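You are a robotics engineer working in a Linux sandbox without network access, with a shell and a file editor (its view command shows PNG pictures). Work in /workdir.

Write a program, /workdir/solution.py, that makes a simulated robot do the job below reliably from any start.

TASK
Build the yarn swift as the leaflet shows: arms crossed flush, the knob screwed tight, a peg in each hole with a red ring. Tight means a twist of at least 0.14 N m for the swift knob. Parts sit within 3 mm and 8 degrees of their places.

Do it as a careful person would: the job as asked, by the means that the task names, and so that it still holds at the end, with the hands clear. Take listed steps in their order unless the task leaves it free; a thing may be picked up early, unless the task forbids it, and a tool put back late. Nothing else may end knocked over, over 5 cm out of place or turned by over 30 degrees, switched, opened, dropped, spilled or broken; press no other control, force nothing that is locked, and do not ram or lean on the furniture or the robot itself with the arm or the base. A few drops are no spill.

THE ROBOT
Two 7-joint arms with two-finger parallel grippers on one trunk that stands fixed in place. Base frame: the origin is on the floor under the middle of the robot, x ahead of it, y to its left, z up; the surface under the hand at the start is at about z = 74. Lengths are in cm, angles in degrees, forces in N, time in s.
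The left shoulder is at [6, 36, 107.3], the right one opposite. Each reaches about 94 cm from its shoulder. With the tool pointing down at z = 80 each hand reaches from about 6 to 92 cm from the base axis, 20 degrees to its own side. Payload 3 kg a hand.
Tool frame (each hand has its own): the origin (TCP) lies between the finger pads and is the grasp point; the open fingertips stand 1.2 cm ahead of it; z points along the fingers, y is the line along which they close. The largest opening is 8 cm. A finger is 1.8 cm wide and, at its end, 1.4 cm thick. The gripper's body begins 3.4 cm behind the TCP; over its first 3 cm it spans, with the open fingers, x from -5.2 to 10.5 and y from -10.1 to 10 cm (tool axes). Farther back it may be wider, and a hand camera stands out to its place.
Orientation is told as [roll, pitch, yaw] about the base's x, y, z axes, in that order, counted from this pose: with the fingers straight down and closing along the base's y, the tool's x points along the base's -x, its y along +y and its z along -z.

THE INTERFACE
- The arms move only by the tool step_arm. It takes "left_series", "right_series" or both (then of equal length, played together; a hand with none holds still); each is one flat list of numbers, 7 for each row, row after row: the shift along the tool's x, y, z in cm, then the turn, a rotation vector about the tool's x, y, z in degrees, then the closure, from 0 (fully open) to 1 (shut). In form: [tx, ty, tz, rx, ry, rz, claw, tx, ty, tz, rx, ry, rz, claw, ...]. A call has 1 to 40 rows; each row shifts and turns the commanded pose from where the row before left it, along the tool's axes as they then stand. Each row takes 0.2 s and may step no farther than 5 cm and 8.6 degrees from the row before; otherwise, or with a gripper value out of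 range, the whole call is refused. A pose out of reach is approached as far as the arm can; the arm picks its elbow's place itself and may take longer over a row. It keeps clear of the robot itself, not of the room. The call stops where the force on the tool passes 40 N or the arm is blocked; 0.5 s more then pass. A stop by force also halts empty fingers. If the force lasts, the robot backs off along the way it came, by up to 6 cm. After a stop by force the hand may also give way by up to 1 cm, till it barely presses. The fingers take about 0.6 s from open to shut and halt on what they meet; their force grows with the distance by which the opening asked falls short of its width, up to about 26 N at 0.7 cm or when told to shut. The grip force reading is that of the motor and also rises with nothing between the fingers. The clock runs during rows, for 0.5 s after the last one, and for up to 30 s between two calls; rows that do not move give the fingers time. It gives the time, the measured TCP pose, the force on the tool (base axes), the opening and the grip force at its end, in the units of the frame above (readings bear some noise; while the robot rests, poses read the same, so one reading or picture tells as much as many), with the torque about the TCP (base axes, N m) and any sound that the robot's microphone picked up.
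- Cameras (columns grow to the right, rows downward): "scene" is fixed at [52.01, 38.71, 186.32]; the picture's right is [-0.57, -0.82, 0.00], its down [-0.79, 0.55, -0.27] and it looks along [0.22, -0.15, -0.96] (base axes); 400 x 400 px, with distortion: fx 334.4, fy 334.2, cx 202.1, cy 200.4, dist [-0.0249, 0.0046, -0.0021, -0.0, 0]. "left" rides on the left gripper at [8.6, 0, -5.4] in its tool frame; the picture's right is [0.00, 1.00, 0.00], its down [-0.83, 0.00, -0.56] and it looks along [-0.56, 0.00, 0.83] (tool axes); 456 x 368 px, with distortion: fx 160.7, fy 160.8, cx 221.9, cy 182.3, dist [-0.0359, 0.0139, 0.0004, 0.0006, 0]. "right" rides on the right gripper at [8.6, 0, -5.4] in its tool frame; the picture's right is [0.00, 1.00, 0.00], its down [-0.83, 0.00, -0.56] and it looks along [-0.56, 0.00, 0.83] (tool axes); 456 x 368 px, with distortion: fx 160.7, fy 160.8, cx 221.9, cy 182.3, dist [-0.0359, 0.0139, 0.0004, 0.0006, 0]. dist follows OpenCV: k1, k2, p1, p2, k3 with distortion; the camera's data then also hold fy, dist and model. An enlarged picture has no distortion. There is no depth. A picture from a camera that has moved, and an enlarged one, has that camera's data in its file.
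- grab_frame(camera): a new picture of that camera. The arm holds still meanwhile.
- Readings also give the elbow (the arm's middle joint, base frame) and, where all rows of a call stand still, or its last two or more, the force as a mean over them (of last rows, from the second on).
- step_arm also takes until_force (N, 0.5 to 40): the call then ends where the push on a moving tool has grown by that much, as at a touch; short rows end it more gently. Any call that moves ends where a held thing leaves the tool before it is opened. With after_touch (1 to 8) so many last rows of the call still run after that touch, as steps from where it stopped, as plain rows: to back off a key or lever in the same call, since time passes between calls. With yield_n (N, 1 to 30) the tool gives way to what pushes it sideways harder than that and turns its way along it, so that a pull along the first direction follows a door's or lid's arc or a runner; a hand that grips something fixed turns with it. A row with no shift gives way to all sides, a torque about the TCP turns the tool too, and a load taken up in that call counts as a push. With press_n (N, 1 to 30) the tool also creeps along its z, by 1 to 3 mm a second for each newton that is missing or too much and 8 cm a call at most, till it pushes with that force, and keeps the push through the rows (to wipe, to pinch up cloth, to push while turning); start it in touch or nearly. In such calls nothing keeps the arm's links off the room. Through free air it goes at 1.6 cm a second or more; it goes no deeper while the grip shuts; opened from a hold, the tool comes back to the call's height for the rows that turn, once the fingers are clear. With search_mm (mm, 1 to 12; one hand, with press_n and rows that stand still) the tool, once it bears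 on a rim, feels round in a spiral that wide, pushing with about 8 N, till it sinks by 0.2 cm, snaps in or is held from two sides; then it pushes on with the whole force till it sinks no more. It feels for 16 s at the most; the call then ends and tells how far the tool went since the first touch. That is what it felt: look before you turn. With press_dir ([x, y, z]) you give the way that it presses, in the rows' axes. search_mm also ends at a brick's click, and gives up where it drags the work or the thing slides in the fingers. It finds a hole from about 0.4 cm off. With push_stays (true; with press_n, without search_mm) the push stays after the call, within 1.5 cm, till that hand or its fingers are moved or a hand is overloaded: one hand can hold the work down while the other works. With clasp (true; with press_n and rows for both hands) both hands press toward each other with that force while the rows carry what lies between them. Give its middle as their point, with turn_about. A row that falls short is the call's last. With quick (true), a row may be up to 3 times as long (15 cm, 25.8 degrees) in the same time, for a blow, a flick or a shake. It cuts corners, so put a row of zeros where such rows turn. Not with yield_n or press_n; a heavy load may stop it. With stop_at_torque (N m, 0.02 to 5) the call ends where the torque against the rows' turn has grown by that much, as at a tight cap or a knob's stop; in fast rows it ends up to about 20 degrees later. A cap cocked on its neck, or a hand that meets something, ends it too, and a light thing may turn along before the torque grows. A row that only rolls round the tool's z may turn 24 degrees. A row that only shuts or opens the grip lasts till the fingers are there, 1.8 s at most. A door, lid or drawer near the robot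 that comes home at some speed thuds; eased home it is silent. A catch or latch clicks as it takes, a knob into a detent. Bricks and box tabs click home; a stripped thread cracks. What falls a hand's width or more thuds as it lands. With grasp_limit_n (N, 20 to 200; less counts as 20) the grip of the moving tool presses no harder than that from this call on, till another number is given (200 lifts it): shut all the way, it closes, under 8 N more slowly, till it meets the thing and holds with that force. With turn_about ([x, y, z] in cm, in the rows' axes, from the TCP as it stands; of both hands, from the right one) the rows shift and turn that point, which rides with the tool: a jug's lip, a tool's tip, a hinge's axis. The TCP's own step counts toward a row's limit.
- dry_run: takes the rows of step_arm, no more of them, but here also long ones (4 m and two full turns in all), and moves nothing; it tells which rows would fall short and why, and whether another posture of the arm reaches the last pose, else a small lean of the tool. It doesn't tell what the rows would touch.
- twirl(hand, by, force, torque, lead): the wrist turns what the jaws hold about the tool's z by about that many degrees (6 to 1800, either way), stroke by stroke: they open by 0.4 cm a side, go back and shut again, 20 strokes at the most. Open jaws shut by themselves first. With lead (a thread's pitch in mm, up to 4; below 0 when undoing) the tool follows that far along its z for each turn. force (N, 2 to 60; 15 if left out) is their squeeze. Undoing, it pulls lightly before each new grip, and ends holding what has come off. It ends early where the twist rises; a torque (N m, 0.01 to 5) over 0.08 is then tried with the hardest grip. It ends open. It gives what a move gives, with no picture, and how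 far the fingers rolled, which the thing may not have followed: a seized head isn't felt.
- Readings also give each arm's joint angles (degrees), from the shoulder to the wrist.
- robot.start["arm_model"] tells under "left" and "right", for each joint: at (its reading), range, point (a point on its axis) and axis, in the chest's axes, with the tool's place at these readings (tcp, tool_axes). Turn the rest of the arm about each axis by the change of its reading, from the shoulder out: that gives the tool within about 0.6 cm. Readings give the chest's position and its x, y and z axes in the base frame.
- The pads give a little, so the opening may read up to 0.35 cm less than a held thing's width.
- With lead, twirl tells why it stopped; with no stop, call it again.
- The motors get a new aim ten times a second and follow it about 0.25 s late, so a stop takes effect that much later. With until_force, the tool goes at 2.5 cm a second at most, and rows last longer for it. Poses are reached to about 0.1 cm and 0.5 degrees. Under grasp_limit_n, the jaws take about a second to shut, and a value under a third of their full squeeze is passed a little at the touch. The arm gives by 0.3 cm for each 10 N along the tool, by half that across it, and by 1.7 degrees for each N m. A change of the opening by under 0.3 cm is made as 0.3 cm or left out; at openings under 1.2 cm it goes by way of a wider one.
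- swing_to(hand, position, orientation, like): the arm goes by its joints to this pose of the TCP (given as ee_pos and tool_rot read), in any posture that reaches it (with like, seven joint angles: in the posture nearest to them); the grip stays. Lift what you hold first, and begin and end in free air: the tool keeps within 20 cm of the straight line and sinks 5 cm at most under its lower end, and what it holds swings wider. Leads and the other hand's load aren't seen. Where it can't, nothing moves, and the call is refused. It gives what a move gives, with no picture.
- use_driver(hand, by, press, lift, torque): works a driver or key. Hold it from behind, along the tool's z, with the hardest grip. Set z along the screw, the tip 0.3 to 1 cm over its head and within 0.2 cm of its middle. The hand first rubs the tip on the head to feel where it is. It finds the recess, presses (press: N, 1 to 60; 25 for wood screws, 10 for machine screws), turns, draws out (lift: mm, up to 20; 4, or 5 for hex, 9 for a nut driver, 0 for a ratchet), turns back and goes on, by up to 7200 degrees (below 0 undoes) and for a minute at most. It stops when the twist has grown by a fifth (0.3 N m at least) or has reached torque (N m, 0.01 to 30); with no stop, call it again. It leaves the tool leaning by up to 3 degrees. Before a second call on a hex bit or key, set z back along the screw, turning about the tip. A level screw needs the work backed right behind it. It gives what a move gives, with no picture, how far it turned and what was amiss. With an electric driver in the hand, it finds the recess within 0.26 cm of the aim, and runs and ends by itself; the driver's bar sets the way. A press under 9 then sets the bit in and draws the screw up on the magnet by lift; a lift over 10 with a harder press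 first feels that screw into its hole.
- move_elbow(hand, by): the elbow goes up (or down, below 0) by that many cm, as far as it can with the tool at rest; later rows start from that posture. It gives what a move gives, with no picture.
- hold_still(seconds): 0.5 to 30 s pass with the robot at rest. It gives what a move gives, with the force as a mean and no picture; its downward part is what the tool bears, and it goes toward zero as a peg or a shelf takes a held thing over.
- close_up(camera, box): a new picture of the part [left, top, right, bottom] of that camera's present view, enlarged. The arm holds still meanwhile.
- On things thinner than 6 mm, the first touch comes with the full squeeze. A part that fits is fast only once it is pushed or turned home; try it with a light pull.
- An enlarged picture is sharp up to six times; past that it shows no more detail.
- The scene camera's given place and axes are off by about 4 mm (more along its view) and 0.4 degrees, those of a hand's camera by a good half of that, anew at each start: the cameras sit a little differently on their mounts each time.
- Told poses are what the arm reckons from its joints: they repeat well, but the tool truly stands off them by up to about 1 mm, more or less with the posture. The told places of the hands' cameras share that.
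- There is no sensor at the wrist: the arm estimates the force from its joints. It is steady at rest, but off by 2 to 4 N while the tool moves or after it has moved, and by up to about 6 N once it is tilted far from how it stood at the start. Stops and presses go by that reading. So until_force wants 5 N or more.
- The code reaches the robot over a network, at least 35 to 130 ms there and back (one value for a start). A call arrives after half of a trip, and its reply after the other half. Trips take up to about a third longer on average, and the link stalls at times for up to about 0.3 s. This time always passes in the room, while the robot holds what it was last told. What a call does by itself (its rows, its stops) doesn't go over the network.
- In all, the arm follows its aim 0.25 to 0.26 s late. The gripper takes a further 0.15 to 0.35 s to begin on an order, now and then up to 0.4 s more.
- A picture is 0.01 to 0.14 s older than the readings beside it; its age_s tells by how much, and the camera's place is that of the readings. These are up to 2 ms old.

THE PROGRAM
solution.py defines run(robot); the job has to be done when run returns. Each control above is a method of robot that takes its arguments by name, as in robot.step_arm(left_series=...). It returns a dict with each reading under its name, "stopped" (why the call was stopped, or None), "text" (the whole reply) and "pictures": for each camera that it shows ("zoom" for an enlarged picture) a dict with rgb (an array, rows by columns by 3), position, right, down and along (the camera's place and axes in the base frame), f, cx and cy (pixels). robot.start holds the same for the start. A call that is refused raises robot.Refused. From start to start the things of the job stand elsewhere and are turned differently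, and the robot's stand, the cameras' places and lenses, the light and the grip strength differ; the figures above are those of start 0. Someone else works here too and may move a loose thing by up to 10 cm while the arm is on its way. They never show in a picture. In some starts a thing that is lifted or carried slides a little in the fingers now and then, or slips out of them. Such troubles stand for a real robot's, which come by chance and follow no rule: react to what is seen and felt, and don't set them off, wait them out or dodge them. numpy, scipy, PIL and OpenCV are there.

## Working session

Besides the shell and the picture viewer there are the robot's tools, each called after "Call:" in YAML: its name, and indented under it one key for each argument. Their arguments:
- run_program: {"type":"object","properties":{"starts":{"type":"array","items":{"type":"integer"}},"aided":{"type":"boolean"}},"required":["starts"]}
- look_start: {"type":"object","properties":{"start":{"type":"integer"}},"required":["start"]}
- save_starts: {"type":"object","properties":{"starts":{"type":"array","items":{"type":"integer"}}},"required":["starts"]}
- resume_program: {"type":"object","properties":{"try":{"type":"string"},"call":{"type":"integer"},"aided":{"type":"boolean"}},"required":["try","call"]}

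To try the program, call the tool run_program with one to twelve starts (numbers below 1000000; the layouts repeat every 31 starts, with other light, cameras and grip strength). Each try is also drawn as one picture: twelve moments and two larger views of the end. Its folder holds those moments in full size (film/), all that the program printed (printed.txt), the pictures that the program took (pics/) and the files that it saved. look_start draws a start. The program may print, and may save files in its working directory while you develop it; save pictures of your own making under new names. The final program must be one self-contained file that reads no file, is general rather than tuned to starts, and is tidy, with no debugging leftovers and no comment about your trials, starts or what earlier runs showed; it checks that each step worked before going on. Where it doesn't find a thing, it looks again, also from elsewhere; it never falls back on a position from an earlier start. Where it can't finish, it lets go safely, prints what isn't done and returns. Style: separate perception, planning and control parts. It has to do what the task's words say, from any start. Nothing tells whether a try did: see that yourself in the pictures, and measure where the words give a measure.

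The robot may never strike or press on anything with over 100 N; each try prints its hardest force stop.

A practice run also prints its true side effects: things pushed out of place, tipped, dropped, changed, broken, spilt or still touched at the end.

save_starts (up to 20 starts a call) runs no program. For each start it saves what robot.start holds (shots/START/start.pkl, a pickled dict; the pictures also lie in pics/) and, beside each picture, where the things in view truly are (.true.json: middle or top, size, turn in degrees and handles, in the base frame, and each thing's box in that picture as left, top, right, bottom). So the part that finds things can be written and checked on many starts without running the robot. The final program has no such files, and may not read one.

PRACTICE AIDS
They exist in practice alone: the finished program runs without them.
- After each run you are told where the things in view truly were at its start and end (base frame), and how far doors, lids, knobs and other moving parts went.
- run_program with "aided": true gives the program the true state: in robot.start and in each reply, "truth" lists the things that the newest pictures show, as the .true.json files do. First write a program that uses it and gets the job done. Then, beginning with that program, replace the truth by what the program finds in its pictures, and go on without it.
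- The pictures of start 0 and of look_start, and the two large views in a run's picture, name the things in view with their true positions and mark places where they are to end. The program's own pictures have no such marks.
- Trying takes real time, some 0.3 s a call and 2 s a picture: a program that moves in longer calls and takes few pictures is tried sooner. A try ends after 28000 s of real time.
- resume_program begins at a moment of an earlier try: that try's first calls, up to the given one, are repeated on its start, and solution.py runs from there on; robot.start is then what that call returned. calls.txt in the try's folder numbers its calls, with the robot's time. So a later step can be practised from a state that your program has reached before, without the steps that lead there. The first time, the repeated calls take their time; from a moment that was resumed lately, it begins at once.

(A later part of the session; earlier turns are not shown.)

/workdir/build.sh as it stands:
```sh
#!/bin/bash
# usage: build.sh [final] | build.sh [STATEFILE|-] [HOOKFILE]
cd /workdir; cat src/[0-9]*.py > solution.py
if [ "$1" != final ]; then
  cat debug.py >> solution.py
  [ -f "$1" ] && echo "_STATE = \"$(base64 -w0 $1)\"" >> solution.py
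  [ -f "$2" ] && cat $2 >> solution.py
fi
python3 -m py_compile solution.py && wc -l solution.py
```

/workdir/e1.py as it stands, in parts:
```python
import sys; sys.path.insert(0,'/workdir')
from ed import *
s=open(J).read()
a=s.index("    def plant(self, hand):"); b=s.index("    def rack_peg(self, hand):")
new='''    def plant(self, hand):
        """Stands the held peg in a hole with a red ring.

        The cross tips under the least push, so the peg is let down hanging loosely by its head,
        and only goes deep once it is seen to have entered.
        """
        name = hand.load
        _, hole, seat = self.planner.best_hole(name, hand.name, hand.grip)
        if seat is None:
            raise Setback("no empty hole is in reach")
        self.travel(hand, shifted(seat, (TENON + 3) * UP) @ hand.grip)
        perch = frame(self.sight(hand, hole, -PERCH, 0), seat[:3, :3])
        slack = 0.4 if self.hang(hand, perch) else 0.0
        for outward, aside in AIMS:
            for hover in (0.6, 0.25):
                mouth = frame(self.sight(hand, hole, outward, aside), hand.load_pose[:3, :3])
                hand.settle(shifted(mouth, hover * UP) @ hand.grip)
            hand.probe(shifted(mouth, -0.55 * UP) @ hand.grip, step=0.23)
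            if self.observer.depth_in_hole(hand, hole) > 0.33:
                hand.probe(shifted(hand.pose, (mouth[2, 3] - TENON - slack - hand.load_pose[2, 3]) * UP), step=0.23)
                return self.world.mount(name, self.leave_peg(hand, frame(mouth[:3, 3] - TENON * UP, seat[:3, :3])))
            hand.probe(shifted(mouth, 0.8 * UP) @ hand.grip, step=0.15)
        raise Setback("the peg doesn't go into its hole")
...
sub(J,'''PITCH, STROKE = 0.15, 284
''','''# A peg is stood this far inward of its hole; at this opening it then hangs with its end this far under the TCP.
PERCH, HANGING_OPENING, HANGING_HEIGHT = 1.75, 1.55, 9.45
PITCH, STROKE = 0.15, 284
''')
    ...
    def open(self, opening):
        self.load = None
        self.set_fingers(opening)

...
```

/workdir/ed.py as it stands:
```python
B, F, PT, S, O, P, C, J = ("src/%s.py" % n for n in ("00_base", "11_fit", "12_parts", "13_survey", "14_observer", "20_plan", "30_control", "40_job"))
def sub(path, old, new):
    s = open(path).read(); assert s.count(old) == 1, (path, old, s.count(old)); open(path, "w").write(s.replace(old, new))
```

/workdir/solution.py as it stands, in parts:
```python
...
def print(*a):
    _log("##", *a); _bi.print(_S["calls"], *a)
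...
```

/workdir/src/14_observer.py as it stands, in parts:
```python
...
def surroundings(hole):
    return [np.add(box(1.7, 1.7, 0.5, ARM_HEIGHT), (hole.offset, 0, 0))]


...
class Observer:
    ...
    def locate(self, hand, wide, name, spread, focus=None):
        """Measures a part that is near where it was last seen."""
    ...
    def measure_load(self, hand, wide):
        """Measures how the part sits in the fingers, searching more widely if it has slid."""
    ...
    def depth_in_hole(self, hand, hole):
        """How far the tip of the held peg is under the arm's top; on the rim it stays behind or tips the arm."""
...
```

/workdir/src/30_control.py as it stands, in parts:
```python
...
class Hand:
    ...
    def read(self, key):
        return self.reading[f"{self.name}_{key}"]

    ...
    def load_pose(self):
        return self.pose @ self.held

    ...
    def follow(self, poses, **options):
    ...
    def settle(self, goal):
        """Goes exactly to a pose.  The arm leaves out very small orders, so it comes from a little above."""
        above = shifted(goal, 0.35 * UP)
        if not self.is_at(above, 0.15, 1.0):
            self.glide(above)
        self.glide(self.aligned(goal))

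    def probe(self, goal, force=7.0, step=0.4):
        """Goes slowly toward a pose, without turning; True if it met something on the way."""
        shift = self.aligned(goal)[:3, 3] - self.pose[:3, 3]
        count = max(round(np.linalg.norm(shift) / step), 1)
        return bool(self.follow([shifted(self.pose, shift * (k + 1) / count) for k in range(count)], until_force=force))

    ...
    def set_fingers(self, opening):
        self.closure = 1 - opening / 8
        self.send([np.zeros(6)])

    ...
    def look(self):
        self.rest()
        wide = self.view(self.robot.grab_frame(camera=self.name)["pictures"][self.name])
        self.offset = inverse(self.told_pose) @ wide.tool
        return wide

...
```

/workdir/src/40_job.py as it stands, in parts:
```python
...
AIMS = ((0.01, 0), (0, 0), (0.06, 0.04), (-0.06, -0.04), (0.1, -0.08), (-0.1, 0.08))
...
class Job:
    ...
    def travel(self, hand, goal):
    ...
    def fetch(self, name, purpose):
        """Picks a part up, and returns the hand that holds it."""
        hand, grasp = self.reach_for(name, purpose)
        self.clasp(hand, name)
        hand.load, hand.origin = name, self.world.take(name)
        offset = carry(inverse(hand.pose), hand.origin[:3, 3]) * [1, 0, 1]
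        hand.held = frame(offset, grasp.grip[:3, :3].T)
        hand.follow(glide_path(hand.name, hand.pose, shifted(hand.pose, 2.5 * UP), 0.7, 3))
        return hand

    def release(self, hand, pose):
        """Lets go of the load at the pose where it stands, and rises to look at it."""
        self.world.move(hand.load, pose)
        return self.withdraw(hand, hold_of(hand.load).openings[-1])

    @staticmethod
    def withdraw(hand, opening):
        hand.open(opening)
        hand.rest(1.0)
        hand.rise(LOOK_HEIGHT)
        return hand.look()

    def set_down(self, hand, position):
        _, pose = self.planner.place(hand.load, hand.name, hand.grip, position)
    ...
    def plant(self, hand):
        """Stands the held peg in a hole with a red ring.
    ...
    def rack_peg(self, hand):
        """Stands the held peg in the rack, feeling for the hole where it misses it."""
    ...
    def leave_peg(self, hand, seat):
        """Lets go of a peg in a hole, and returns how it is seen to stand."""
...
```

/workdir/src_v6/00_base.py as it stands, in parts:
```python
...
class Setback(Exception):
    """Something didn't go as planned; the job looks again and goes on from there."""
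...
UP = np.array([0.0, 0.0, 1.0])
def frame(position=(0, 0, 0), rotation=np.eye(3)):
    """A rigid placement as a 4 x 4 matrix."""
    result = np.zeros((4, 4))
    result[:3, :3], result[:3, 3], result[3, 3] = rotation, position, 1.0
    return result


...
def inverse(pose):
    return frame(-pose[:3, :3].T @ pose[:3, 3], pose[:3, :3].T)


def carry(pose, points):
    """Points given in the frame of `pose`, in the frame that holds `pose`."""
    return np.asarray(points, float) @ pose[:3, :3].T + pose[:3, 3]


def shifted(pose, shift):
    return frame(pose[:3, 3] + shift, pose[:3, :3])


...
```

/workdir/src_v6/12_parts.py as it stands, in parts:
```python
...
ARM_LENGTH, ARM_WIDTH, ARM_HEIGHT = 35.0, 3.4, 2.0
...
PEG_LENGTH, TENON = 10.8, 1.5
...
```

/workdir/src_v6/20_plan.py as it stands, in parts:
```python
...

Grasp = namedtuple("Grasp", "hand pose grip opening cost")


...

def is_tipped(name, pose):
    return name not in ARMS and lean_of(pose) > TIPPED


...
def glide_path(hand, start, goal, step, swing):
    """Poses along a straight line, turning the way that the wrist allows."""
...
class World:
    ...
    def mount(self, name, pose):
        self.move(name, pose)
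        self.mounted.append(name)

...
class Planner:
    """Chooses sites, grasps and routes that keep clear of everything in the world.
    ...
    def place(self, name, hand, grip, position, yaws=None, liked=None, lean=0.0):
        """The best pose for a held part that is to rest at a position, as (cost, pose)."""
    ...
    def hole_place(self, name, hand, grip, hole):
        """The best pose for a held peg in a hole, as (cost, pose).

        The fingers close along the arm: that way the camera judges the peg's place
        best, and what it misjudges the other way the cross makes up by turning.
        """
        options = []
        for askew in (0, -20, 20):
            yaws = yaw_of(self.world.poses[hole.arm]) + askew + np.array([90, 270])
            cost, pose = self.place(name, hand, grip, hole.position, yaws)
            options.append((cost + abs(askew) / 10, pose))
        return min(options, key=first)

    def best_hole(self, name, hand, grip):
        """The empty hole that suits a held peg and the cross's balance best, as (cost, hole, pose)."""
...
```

View /tmp/m1.png

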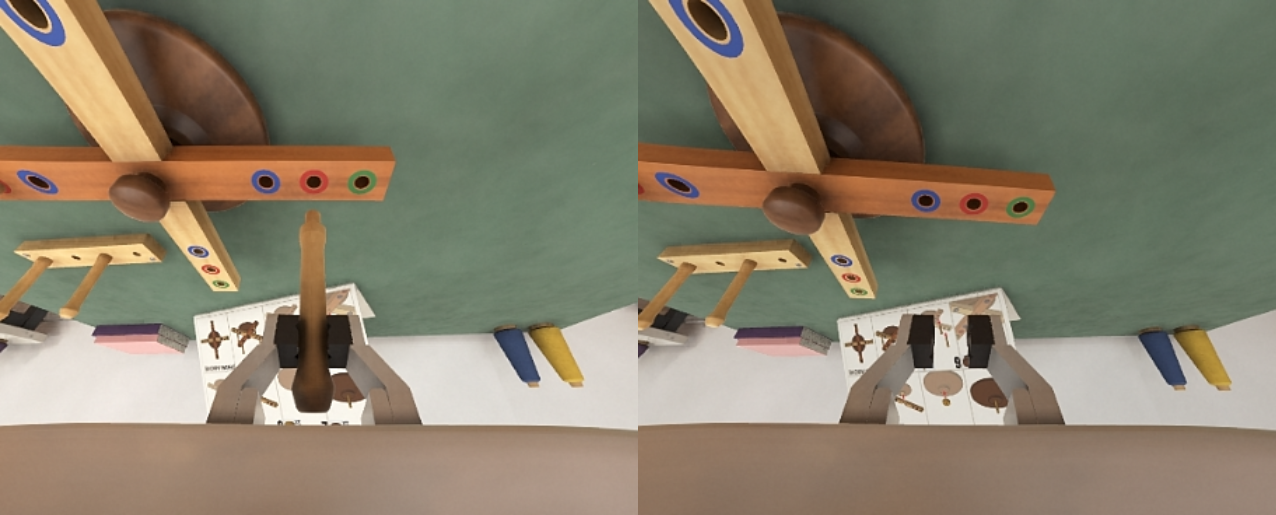

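```bash
cd /workdir; cat runs/0[4-6]*/log.txt | grep -o "close width 1.[1-4][0-9]" | sort | uniq -c | tr '\n' ' '; grep -n "def route" -A34 src/20_plan.py; cat > e2.py <<'EOF'
import sys; sys.path.insert(0,'/workdir')
from ed import *
s=open(J).read()
a=s.index("    def plant(self, hand):"); b=s.index("    def rack_peg(self, hand):")
new='''    def plant(self, hand):
        """Lets the hanging peg down into a hole with a red ring; it only goes deep once it is seen to have entered."""
        name, world = hand.load, self.world
        _, hole, seat = self.planner.best_hole(name, hand.name, hand.grip)
        if seat is None:
            raise Setback("no empty hole is in reach")
        self.travel(hand, shifted(seat, (TENON + 3) * UP) @ hand.grip)
        for outward, aside in AIMS:
            for hover in (0.6, 0.25):
                wide = self.look(hand)
                self.observer.measure_load(hand, wide)
                arm = self.observer.locate(hand, wide, hole.arm, (0.5, 0.5, 0.2, 1, 1, 3), surroundings(hole))
                aim = carry(arm, (hole.offset + outward * np.sign(hole.offset), aside, ARM_HEIGHT))
                mouth = frame(aim, hand.load_pose[:3, :3])
                hand.settle(shifted(mouth, hover * UP) @ hand.grip)
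            hand.probe(shifted(mouth, -0.55 * UP) @ hand.grip, step=0.23)
            if self.observer.depth_in_hole(hand, hole) > 0.33:
                hand.probe(shifted(hand.pose, (aim[2] - TENON - SLACK - hand.load_pose[2, 3]) * UP), step=0.23)
                return world.mount(name, self.leave_peg(hand, frame(aim - TENON * UP, seat[:3, :3])))
            hand.probe(shifted(mouth, 0.8 * UP) @ hand.grip, step=0.15)
        raise Setback("the peg doesn't go into its hole")

'''
open(J,'w').write(s[:a]+new+s[b:])
sub(J,'''# A peg is stood this far inward of its hole; at this opening it then hangs with its end this far under the TCP.
PERCH, HANGING_OPENING, HANGING_HEIGHT = 1.75, 1.55, 9.45
''','')
sub(J,'''        hand.held = frame(offset, grasp.grip[:3, :3].T)
        hand.follow(glide_path(hand.name, hand.pose, shifted(hand.pose, 2.5 * UP), 0.7, 3))
        return hand
''','''        hand.held = frame(offset, grasp.grip[:3, :3].T)
        if purpose is Planner.pick_for_hole:
            self.hang(hand)
        hand.follow(glide_path(hand.name, hand.pose, shifted(hand.pose, 2.5 * UP), 0.7, 3))
        return hand

    @staticmethod
    def hang(hand):
        """Loosens the fingers on a standing peg and takes them up under its head.

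        A peg that is put in its hole with a firm grip tips the cross, which can shake the other pegs out.
        """
        hand.set_fingers(hand.width + 0.3)
        grip = hanging(hand.grip)
        hand.probe(shifted(hand.pose, (grip[2, 3] - hand.grip[2, 3] + 0.3) * UP), step=0.3)
        hand.held = inverse(grip)
''')
sub(P,'''def is_tipped(name, pose):''','''def hanging(grip):
    """The grip on a peg once it hangs by its head between loosened fingers."""
    return frame((0, 0, 9.35), grip[:3, :3])


def is_tipped(name, pose):''')
sub(P,'''self.place(name, hand, grip, hole.position, yaws)''','''self.place(name, hand, hanging(grip), hole.position - SLACK * UP, yaws)''')
sub(P,'''
Grasp = namedtuple(''','''# How far the fingers go on down once a hanging peg should stand in its hole.
SLACK = 0.4

Grasp = namedtuple(''')
EOF
python3 e2.py; grep -n "def resting" -A10 src/*.py | cut -c1-140; grep -n "def obstacles" -A12 src/20_plan.py
```

```text
      3 close width 1.14       5 close width 1.15       1 close width 1.16       3 close width 1.17       5 close width 1.18       1 close width 1.19       4 close width 1.20       5 close width 1.24      42 close width 1.25      29 close width 1.26       8 close width 1.27      18 close width 1.28      42 close width 1.29      32 close width 1.30       1 close width 1.31       1 close width 1.33       2 close width 1.36       1 close width 1.40       1 close width 1.44 751:    def route(self, hand, start, goal, opening, load=None):
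752-        """Poses to glide through: straight up, across as low as is clear, and straight down.
753-
754-        A hand that is tilted far is set upright before it turns, so that its wrist doesn't flip over.
755-        """
756-        name, held = load or (None, None)
757-        spheres, boxes = self.world.spheres([name]), hand_boxes(opening)
758-        headroom = 18.0 if "foot" in self.world.lost else 6.0 if self.world.lost else 0.8
759-
760-        def clear(a, b, margin):
761-            path = [a] + glide_path(hand, a, b, 2.0, 6.0)
762-            bodies = [(path, boxes), ([forearm_pose(hand, p) for p in path], FOREARM_BOXES)]
763-            if name:
764-                bodies.append(([p @ held for p in path], part_of(name).boxes))
765-            return min(spare_reach(hand, p) for p in path) > 0.2 and all(
766-                min(lowest(p, shape) for p in poses) > headroom and clearance(poses, shape, spheres) > margin
767-                for poses, shape in bodies)
768-
769-        floor = min(start[2, 3], goal[2, 3])
770-        direct = max(tilt_of(start), tilt_of(goal)) < STEEP or abs(wrapped(yaw_of(start) - yaw_of(goal))) < 30
771-        for margin, height in itertools.product((1.3, 0.5, 0.15), np.arange(floor, max(floor + 1, TABLE + 36), 2.0)):
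772-            a, b = (shifted(p, max(height - p[2, 3], 0) * UP) for p in (start, goal))
773-            near = [tool_pose(within_reach(hand, p[:3, 3], 68), yaw_of(p)) for p in (a, b)]
774-            for via in ([], near[:1], near[1:], near) if direct else (near,):
775-                poses = [a] + via + [b]
776-                if all(clear(p, q, margin) for p, q in zip(poses, poses[1:])):
777-                    return poses + [goal]
778-        return None
src/12_parts.py:109:def resting(name, position, yaw, lean=0.0):
src/12_parts.py-110-    """The pose of a part that rests on a level surface at `position`; a round one may lean along the yaw."""
src/12_parts.py-111-    pose = frame(rotation=turn(0.0, lean, yaw))
src/12_parts.py-112-    depth = (part_of(name).shape.profile @ (np.sin(np.radians(abs(lean))), -pose[2, 2])).max() if lean else 0.0
src/12_parts.py-113-    return shifted(pose, position - middle_of(name, pose) * [1, 1, 0] + depth * UP)
src/12_parts.py-114-
src/12_parts.py-115-
src/12_parts.py-116-def hand_screens(opening):
src/12_parts.py-117-    """The boxes of the fingers and of the gripper's body that hide things from its camera."""
src/12_parts.py-118-    half = opening / 2
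src/12_parts.py-119-    boxes = [[(-3.0, -10.5, -9.0), (2.3, 10.5, -3.65)]]
354:    def obstacles(self, name, position):
355-        """What the hand has to clear when it works on a part at this position."""
356-        if position[2] < TABLE + HUB_TOP - 0.5:
357-            return self.world.spheres([name])
358-        under = ["foot", "ring"] + list(ARMS) * (name not in ARMS)
359-        return self.world.spheres([name] + [other for other in under if other in self.world.mounted + ["foot"]])
360-
361-    @staticmethod
362-    def strain(hand, tool, opening, spheres):
363-        """What it costs to go straight down to this pose; infinite if it can't be done."""
364-        spare = min(spare_reach(hand, tool), spare_reach(hand, shifted(tool, LOOK_HEIGHT * UP)))
365-        if spare < 0.5 or lowest(tool, HAND_BODY) < 0.7 or abs(wrist_turn(hand, tool)) > WRIST_SPAN:
366-            return np.inf
```

```bash
cd /workdir; sed -i 's/hand.set_fingers(hand.width + 0.3)/hand.set_fingers(max(hand.width + 0.3, 1.55))/' src/40_job.py; cat > b3.py <<'EOF'
def _HOOK(job):
    hand = [h for h in job.hands.values() if h.load][0]
    hand.probe(shifted(hand.pose, 2.5 * UP))
    job.rack_peg(hand)
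    return False
EOF
./build.sh runs/061_start207/state484.z b3.py
```

```text
2681 solution.py
```

Call:
resume_program:
  try: "runs/061_start207"
  call: 506
  aided: false

```text
start 207: the program ran to its end; ended at 774 s after 181 calls; force stops 0; side effects: none; picture: runs/097_start207/film.png
truly, at the start (base frame, cm): swift foot middle [73.6, 18.6, 78.2], turned 38.0 degrees; bearing ring middle [82.7, -3.5, 74.5], turned 115.0 degrees; lower swift arm middle [78.9, 37.1, 75.0], turned 1.0 degrees; upper swift arm middle [83.4, 50.2, 75.0], turned 12.0 degrees; skein peg middle [76.0, -11.0, 79.9], turned -90.0 degrees; skein peg middle [76.0, -16.0, 79.9], turned -90.0 degrees; skein peg middle [76.0, -21.0, 79.9], turned -90.0 degrees; skein peg middle [76.0, -26.0, 79.9], turned -90.0 degrees; swift knob middle [69.1, -32.8, 75.3], turned 125.0 degrees
truly, at the end (base frame, cm): swift foot middle [61.4, 4.0, 78.2], turned -63.0 degrees; lower swift arm middle [61.4, 4.0, 80.0], turned 176.0 degrees; upper swift arm middle [61.4, 4.0, 80.0], turned -94.0 degrees; skein peg middle [60.6, -7.9, 84.9], turned -139.0 degrees; skein peg middle [62.3, 16.0, 84.9], turned -139.0 degrees; skein peg middle [73.4, 3.1, 84.9], turned -19.0 degrees; skein peg middle [49.5, 4.9, 84.9], turned -49.0 degrees; swift knob middle [61.4, 4.0, 82.5], turned -122.0 degrees
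665 The swift is built.
```

```bash
cd /workdir; grep "depth_in_hole\|SOUND\|STOP\|held\|##\|leave_peg" $(ls -d runs/* | tail -1)/log.txt | cut -c1-160
```

```text
[ 498  615.7]    f056 r held peg 2 sup 0.91 n346 [ 75.85 -21.06  78.68] y42.4 l0.5 d [-0.03  0.03  0.07] [-0.07  0.    0.  ]
[ 508  627.3]    -> leave_peg gap 0.05 seen 0.11 tilt 0
[ 534  653.0]    f060 r held peg 3 sup 0.94 n395 [62.21 16.03 83.64] y-4.3 l1.0 d [0.03 0.01 0.06] [-0.18 -0.68  0.  ]
[ 541  657.0]    f062 r held peg 3 sup 0.96 n396 [62.31 16.05 81.63] y-4.3 l1.0 d [-0.01  0.01  0.01] [ 0.05 -0.02  0.  ]
[ 548  661.2]    f064 r held peg 3 sup 0.98 n380 [62.38 16.06 80.46] y-4.3 l1.4 d [ 0.01 -0.   -0.23] [ 0.05 -0.43  0.  ]
[ 549  661.2]    -> depth_in_hole right r12.0 out.y +1.0 | aimed x -0.07 y 0.04 z -0.55 | seen x -0.02 y 0.04 | dlean 0.1 dyaw -0.0 0.51
[ 556  669.0]    -> leave_peg gap -0.43 seen -0.46 tilt 0
[ 583  699.1]    f069 r held peg 1 sup 0.89 n400 [49.37  5.11 83.63] y85.5 l0.2 d [-0.02  0.05  0.01] [ 0.07 -0.12  0.  ]
[ 590  703.3]    f071 r held peg 1 sup 0.90 n402 [49.48  4.87 81.64] y85.5 l0.2 d [-0.    0.01  0.  ] [0.05 0.05 0.  ]
[ 597  707.4]    f073 r held peg 1 sup 0.93 n367 [49.44  4.95 80.4 ] y85.5 l0.3 d [ 0.01 -0.04 -0.26] [-0.24 -0.12  0.  ]
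[ 598  707.4]    -> depth_in_hole right r12.0 out.y +1.0 | aimed x -0.05 y 0.06 z -0.62 | seen x -0.06 y 0.05 | dlean 0.1 dyaw -0.0 0.63
[ 605  715.2]    -> leave_peg gap -0.35 seen -0.24 tilt 0
[ 632  743.3]    f078 r held peg 2 sup 0.96 n412 [73.3   3.1  83.69] y85.8 l0.9 d [ 0.14 -0.04  0.06] [-0.47 -0.96  0.  ]
[ 639  747.2]    f080 r held peg 2 sup 0.96 n413 [73.41  3.1  81.66] y85.8 l0.9 d [ 0.    0.01 -0.  ] [0.05 0.01 0.  ]
[ 646  751.2]    f082 r held peg 2 sup 0.95 n388 [73.42  3.11 80.53] y85.8 l1.1 d [ 0.   -0.   -0.25] [-0.03 -0.17 -0.  ]
[ 647  751.2]    -> depth_in_hole right r12.0 out.y -1.0 | aimed x -0.02 y 0.01 z -0.50 | seen x -0.02 y -0.00 | dlean 0.0 dyaw 0.0 0.51
[ 654  759.3]    -> leave_peg gap -0.43 seen -0.37 tilt 0
[ 665  773.9] ## The swift is built.
```

```bash
cd /workdir; ./build.sh final; awk 'length>120' solution.py | head; python3 -m pyflakes solution.py 2>&1 | head -5; grep -n -i "start [0-9]\|trial\|bench\|debug\|earlier run" solution.py; cat lay.sh; time bash lay.sh 2>&1 | cut -c1-150 | tail -34
```

```text
2542 solution.py
python3.13: No module named pyflakes
./build.sh final >/dev/null; (timeout 550 python3 t11.py $(seq 0 2 30) > /tmp/a.txt 2>&1 & timeout 550 python3 t11.py $(seq 1 2 29) > /tmp/b.txt 2>&1; wait); cat /tmp/a.txt /tmp/b.txt | grep -v "^  " | sort -n | sed -E 's/ \| /|/g; s/peg [0-9]:/p/g; s/\([0-9]+s\)//g; s/(ring|lower|upper|knob):([lr]) t-?[0-9]+ c[0-9.]+/\1\2/g; s/foot:([lr]) t-?[0-9]+ c[0-9.]+/F\1/; s/SLIDE [a-z]+ \[[-0. ]+\]/SPIN/g; s/ringr\|lowerl\|upperl\|knobr/../; s/ l0//g; s/PUSH [^|]*/P/g; s/ c[0-9.]+//g; s/\.//g; s/LAY //g' | cut -c1-170
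0 Fl|[65 10]|knobl|[81 25]|ringl|lowerl|upperl|knobl|SPIN -30|pr t0|pr t0|pr t20|pl t20 4s
AttributeError: 'FakeHand' object has no attribute 'close' Did you mean: 'closure'?
AttributeError: 'FakeHand' object has no attribute 'close' Did you mean: 'closure'?
Traceback (most recent call last):
Traceback (most recent call last):
1 Fl|[63  1]||pr t0|pr t0|pr t0|pr t8 3s
2 Fl|[61  5]||SPIN -30|pr t0|pr t0|pr t0|pr t0 3s
3 Fl|[64  6]|ringl|lowerl|upperl|knobr|SPIN -30|pr t0|pr t8|pr t0|pr t12 3s
5 Fr|[61  6]||SPIN -30|pr t0|pr t0|pr t0|pr t4 3s
7 Fl|[59  7]||pr t0|pr t0|pr t0|pr t8 3s
9 Fl|[60  5]|knobr|[ 66 -18]|ringl|lowerl|upperl|knobr|pr t0|pr t0|pr t0|pr t4 4s
11 Fl|[61  4]|ringl|SLIDE low [-5  0] 0|lowerl|upperl|knobr|pr t0|pr t0|pr t0|pr t8 3s
13 Fl|[61  4]|knobr|[ 64 -18]||pr t0|pr t0|pr t0|pr t8 4s
real	0m58.876s
user	1m30.449s
sys	0m0.186s
```

```bash
cd /workdir; grep -n "class FakeHand" -A12 t11.py | cut -c1-170; grep -n "def fetch\|def plant\|def put_back" -A9 t11.py | cut -c1-170
```

```text
3:class FakeHand:
4-    def __init__(s,n): s.name=n; s.load=None; s.closure=0; s.heard_thud=False; s.calibrations_left=0; s.failed_returns=0
5-    @property
6-    def grip(s): return inverse(s.held)
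7-class Fake(Job):
8-    def __init__(s,dd):
9-        s.world=World(); s.world.__dict__.update(copy.deepcopy(dd)); s.world.redness={a:np.array([0,1.,0]) for a in ARMS}
10-        s.planner=Planner(s.world); s.hands={n:FakeHand(n) for n in HANDS}; s.tight=False; s.in_doubt=False; s.out_of_reach=set(); s.o=[]; s.t=time.time()
11-    def say(s,x): s.o.append(x+('(%.0fs)'%(time.time()-s.t) if time.time()-s.t>3 else '')); s.t=time.time()
12-    def fetch(s,name,purpose):
13-        g=purpose(s.planner,name,HANDS); h=s.hands[g.hand]; h.load=name; h.origin=s.world.take(name); h.held=inverse(g.grip); h.pose=g.pose@g.grip
14-        s.say('%s:%s t%.0f c%.1f'%(name[:5],g.hand[0],np.degrees(np.arctan2(g.grip[0,2],-g.grip[2,2])),g.cost)); return h
15-    def carry_to(s,h,pose,up):
12:    def fetch(s,name,purpose):
13-        g=purpose(s.planner,name,HANDS); h=s.hands[g.hand]; h.load=name; h.origin=s.world.take(name); h.held=inverse(g.grip); h.pose=g.pose@g.grip
14-        s.say('%s:%s t%.0f c%.1f'%(name[:5],g.hand[0],np.degrees(np.arctan2(g.grip[0,2],-g.grip[2,2])),g.cost)); return h
15-    def carry_to(s,h,pose,up):
16-        if pose is None: raise Setback('no place')
17-        r=s.planner.route(h.name,shifted(h.pose,2.5*UP),shifted(pose,up*UP)@h.grip,3,(h.load,h.held))
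18-        if r is None: s.say('NOROUTE!!!')
19-        h.pose=pose@h.grip
20-    def lay_at(s,h,pose):
21-        s.carry_to(h,pose,3)
--
27:    def plant(s,h):
28-        _,hole,p=s.planner.best_hole(h.load,h.name,h.grip); s.carry_to(h,p,4.5); s.world.mount(h.load,p); h.load=None
29-    def rack_peg(s,h):
30-        _,p=s.planner.rack_place(h.load,h.name,h.grip); s.carry_to(h,p,4); s.world.move(h.load,p); s.say('RACKED'); h.load=None
31-    def inspect(s,name=None): pass
32-    def slide(s,sl):
33-        s.say('SLIDE %s %s %.0f'%(sl.arm[:3],sl.shift[:2].round(),sl.angle)); s.world.move(sl.arm,slide_path(s.world.poses[sl.arm],sl.shift,sl.angle,50.)[-1]@s.world.p
34-    def push(s,h,name,exits):
35-        p=s.planner.push(name,exits,h.load,h.name,h.grip)
36-        if p.start is None: s.say('NOPUSH'); return False
```

```bash
cd /workdir; sed -i '4s/s.closure=0/s.closure=1/' t11.py; grep -n "def let_go" t11.py; sed -i 's/^    def inspect(s,name=None): pass/    def inspect(s,name=None): pass\n    def let_go(s,h): pass/' t11.py; time bash lay.sh 2>&1 | awk '{n=length($0); print $1, substr($0, n>75?n-75:1)}'; python3 - <<'EOF'
import ast,re
s=open('/workdir/solution.py').read(); t=ast.parse(s)
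names=[n.name for n in ast.walk(t) if isinstance(n,(ast.FunctionDef,ast.ClassDef))]+[x.id for n in t.body if isinstance(n,ast.Assign) for tg in n.targets for x in ast.walk(tg) if isinstance(x,ast.Name)]
print([n for n in set(names) if len(re.findall(r'\b'+n+r'\b',s))<2])
EOF
```

```text
0 nobl|[81 25]|ringl|lowerl|upperl|knobl|SPIN -30|pr t0|pr t0|pr t20|pl t20 5s
1 1 Fl|[63  1]||pr t0|pr t0|pr t0|pr t8 3s
2 2 Fl|[61  5]||SPIN -30|pr t0|pr t0|pr t0|pr t0 3s
3 3 Fl|[64  6]|ringl|lowerl|upperl|knobr|SPIN -30|pr t0|pr t8|pr t0|pr t12 3s
4 t0|P|P|RACKED|ringl|lowerl|upperl|knobr|SPIN -15|pr t0|pr t0|pr t0|pr t8 27s
5 5 Fr|[61  6]||SPIN -30|pr t0|pr t0|pr t0|pr t4 3s
6 6 Fl|[64  1]|knobr|[ 71 -20]||SPIN -30|pr t0|pr t0|pr t0|pr t4 5s
7 7 Fl|[59  7]||pr t0|pr t0|pr t0|pr t8 3s
8 8 Fl|[63  1]|knobr|[ 66 -22]||pr t0|pr t0|pr t0|pr t8 4s
9 [60  5]|knobr|[ 66 -18]|ringl|lowerl|upperl|knobr|pr t0|pr t0|pr t0|pr t4 4s
10 10 Fl|[63  1]|pr t0|P|RACKED|knobr|[ 81 -45]||pr t0|pr t0|pr t0|pr t8 16s
11  4]|ringl|SLIDE low [-5  0] 0|lowerl|upperl|knobr|pr t0|pr t0|pr t0|pr t8 3s
12 12 Fr|[66 -4]||SPIN -30|pr t0|pr t0|pr t0|pr t0 3s
13 13 Fl|[61  4]|knobr|[ 64 -18]||pr t0|pr t0|pr t0|pr t8 4s
14 14 Fl|[65 -2]||SPIN -30|pr t0|pr t0|pr t0|pr t0 4s
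15 knobl|[78 20]|ringr|lowerl|upperl|knobl|SPIN -15|pr t0|pr t0|pr t0|pl t4 38s
16 knobl|[74 -5]|ringl|lowerl|upperl|knobr|SPIN -30|pr t0|pr t4|pr t0|pr t12 5s
17 17 Fl|[62  2]|ringl|lowerl|upperl|SPIN -45|knobr|pr t0|pr t0|pr t0|pr t4 3s
18 |knobl|[78 20]|ringl|lowerl|upperl|knobl|SPIN -15|pr t0|pr t0|pr t0|pl t4 5s
19 19 Fl|[61 13]||SPIN -30|pr t0|pr t16|pr t0|pr t20 3s
20 20 Fl|[61 10]|knobl|[ 64 -12]||SPIN -15|pr t0|pr t4|pr t0|pr t20 5s
21 21 Fl|[61  4]||pr t0|pr t0|pr t0|pr t8 3s
22 22 Fl|[61  4]|pr t0|P|P|RACKED|knobr|[ 66 -18]||pr t0|pr t0|pr t0|pr t8 36s
23 64  3]|ringr|lowerl|upperl|SPIN 15|knobr|SPIN -45|pr t0|pr t0|pr t0|pr t4 4s
24 24 Fl|[65  4]|knobr|[ 71 -18]||SPIN -30|pr t0|pr t8|pr t0|pr t12 4s
25 25 Fl|[59  9]|ringl|lowerl|upperl|knobr|SPIN -15|pr t0|pr t0|pr t0|pr t8 3s
26 26 Fl|[61  4]|knobr|[ 61 -18]||pr t0|pr t0|pr t0|pr t8 4s
27 27 Fl|[61 12]|knobr|[ 58 -20]||SPIN -30|pr t0|pl t8|pr t0|pr t20 4s
28 28 Fl|[60  8]|ringl|lowerl|upperl|knobr|SPIN -15|pr t0|pr t0|pr t0|pr t8 3s
29 knobl|[78 22]|ringl|lowerl|upperl|knobl|SPIN -30|pr t0|pr t4|pr t0|pl t4 66s
30 30 Fl|[63  1]|knobr|[ 66 -35]||pr t0|pr t0|pr t0|pr t8 4s
['__missing__']
real	2m28.674s
user	4m37.117s
sys	0m0.189s
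```

```bash
cd /workdir; ./build.sh final; grep -c "_HOOK\|pickle" solution.py; cp solution.py final_a.py
```

```text
2542 solution.py
0
```

Call:
run_program:
  starts: [215,216,218,219]

```text
start 215: the program ran to its end; ended at 1008 s after 840 calls; force stops 0; side effects: none; picture: runs/098_start215/film.png
truly, at the start (base frame, cm): swift foot middle [78.9, 23.4, 78.2], turned -179.0 degrees; bearing ring middle [77.6, 8.1, 74.5], turned -48.0 degrees; lower swift arm middle [75.9, 39.4, 75.0], turned -172.0 degrees; upper swift arm middle [80.2, 58.0, 75.0], turned 153.0 degrees; skein peg middle [76.0, -1.0, 79.9], turned -90.0 degrees; skein peg middle [76.0, -6.0, 79.9], turned -90.0 degrees; skein peg middle [76.0, -11.0, 79.9], turned -90.0 degrees; skein peg middle [76.0, -16.0, 79.9], turned -90.0 degrees; swift knob middle [86.1, -4.2, 75.3], turned -14.0 degrees
truly, at the end (base frame, cm): swift foot middle [59.0, 8.1, 78.2], turned 116.0 degrees; lower swift arm middle [59.0, 8.1, 80.0], turned 74.0 degrees; upper swift arm middle [59.0, 8.1, 80.0], turned 163.0 degrees; skein peg middle [62.3, 19.6, 84.9], turned -84.0 degrees; skein peg middle [55.6, -3.5, 84.9], turned -152.0 degrees; skein peg middle [47.5, 11.5, 84.9], turned -63.0 degrees; skein peg middle [70.5, 4.6, 84.9], turned -39.0 degrees; swift knob middle [59.0, 8.1, 82.5], turned -97.0 degrees
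setback: the peg 4 isn't where it was last seen
The swift is built.

start 216: the program ran to its end; ended at 813 s after 712 calls; force stops 0; side effects: none; picture: runs/098_start216/film.png
truly, at the start (base frame, cm): swift foot middle [81.5, 10.9, 78.2], turned 16.0 degrees; bearing ring middle [59.1, -27.5, 74.5], turned 58.0 degrees; lower swift arm middle [74.0, 26.1, 75.0], turned -4.0 degrees; upper swift arm middle [77.6, 44.9, 75.0], turned -29.0 degrees; skein peg middle [76.0, -21.0, 79.9], turned -90.0 degrees; skein peg middle [76.0, -26.0, 79.9], turned -90.0 degrees; skein peg middle [76.0, -31.0, 79.9], turned -90.0 degrees; skein peg middle [76.0, -36.0, 79.9], turned -90.0 degrees; swift knob middle [64.7, -12.0, 75.3], turned 22.0 degrees
truly, at the end (base frame, cm): swift foot middle [63.0, 1.2, 78.2], turned -52.0 degrees; lower swift arm middle [62.9, 1.2, 80.0], turned -103.0 degrees; upper swift arm middle [62.9, 1.2, 80.0], turned -14.0 degrees; skein peg middle [74.6, -1.7, 84.9], turned -41.0 degrees; skein peg middle [51.3, 4.2, 84.9], turned -66.0 degrees; skein peg middle [65.7, 12.9, 84.9], turned -108.0 degrees; skein peg middle [60.1, -10.4, 84.9], turned -51.0 degrees; swift knob middle [63.0, 1.2, 82.5], turned 89.0 degrees
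setback: moved: knob
The swift is built.

start 218: the program ran to its end; ended at 689 s after 608 calls; force stops 0; side effects: none; picture: runs/098_start218/film.png
truly, at the start (base frame, cm): swift foot middle [73.7, 0.2, 78.2], turned -157.0 degrees; bearing ring middle [84.0, -16.6, 74.5], turned -115.0 degrees; lower swift arm middle [83.1, 28.7, 75.0], turned -23.0 degrees; upper swift arm middle [79.5, 45.5, 75.0], turned 15.0 degrees; skein peg middle [76.0, -21.0, 79.9], turned -90.0 degrees; skein peg middle [76.0, -26.0, 79.9], turned -90.0 degrees; skein peg middle [76.0, -31.0, 79.9], turned -90.0 degrees; skein peg middle [76.0, -36.0, 79.9], turned -90.0 degrees; swift knob middle [64.1, -22.3, 75.3], turned 120.0 degrees
truly, at the end (base frame, cm): swift foot middle [63.2, 0.7, 78.2], turned 161.0 degrees; lower swift arm middle [63.2, 0.7, 80.0], turned -114.0 degrees; upper swift arm middle [63.2, 0.8, 80.0], turned -24.0 degrees; skein peg middle [52.3, 5.6, 84.9], turned -72.0 degrees; skein peg middle [74.2, -4.1, 84.9], turned -69.0 degrees; skein peg middle [58.4, -10.2, 84.9], turned -162.0 degrees; skein peg middle [68.1, 11.7, 84.9], turned -115.0 degrees; swift knob middle [63.2, 0.7, 82.5], turned -120.0 degrees
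setback: the lower arm slipped out of the fingers
The swift is built.

start 219: the program ran to its end; ended at 843 s after 774 calls; force stops 0; side effects: none; picture: runs/098_start219/film.png
truly, at the start (base frame, cm): swift foot middle [70.0, 9.6, 78.2], turned -157.0 degrees; bearing ring middle [64.1, -31.2, 74.5], turned -59.0 degrees; lower swift arm middle [79.6, 29.4, 75.0], turned -5.0 degrees; upper swift arm middle [81.6, 38.1, 75.0], turned -8.0 degrees; skein peg middle [76.0, -21.0, 79.9], turned -90.0 degrees; skein peg middle [76.0, -26.0, 79.9], turned -90.0 degrees; skein peg middle [76.0, -31.0, 79.9], turned -90.0 degrees; skein peg middle [76.0, -36.0, 79.9], turned -90.0 degrees; swift knob middle [63.9, -18.7, 75.3], turned 171.0 degrees; leaflet middle [98.1, 1.1, 87.3], turned -102.0 degrees
truly, at the end (base frame, cm): swift foot middle [61.2, 4.9, 78.2], turned 147.0 degrees; lower swift arm middle [61.1, 4.9, 80.0], turned -95.0 degrees; upper swift arm middle [61.1, 4.9, 80.0], turned -6.0 degrees; skein peg middle [60.1, -7.0, 84.9], turned -139.0 degrees; skein peg middle [62.1, 16.9, 84.9], turned -145.0 degrees; skein peg middle [49.2, 6.1, 84.9], turned -49.0 degrees; skein peg middle [73.0, 3.7, 84.9], turned -6.0 degrees; swift knob middle [61.2, 4.9, 82.5], turned -83.0 degrees
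setback: moved: foot
The swift is built.
```

```bash
cd /workdir; python3 - <<'EOF'
import cv2,numpy as np
ims=[cv2.imread(f'runs/098_start{n}/film.png')[600:] for n in (215,216,218,219)]
ims=[np.hstack([i[:,120:520],i[:,712:1208]]) for i in ims]
cv2.imwrite('/tmp/m1.png',cv2.resize(np.vstack([np.hstack(ims[:2]),np.hstack(ims[2:])]),None,fx=.85,fy=.85,interpolation=cv2.INTER_AREA))
EOF
cat runs/098_start215/printed.txt; grep -c . runs/098_start215/calls.txt
```

```text
setback: the peg 4 isn't where it was last seen
The swift is built.
840
```

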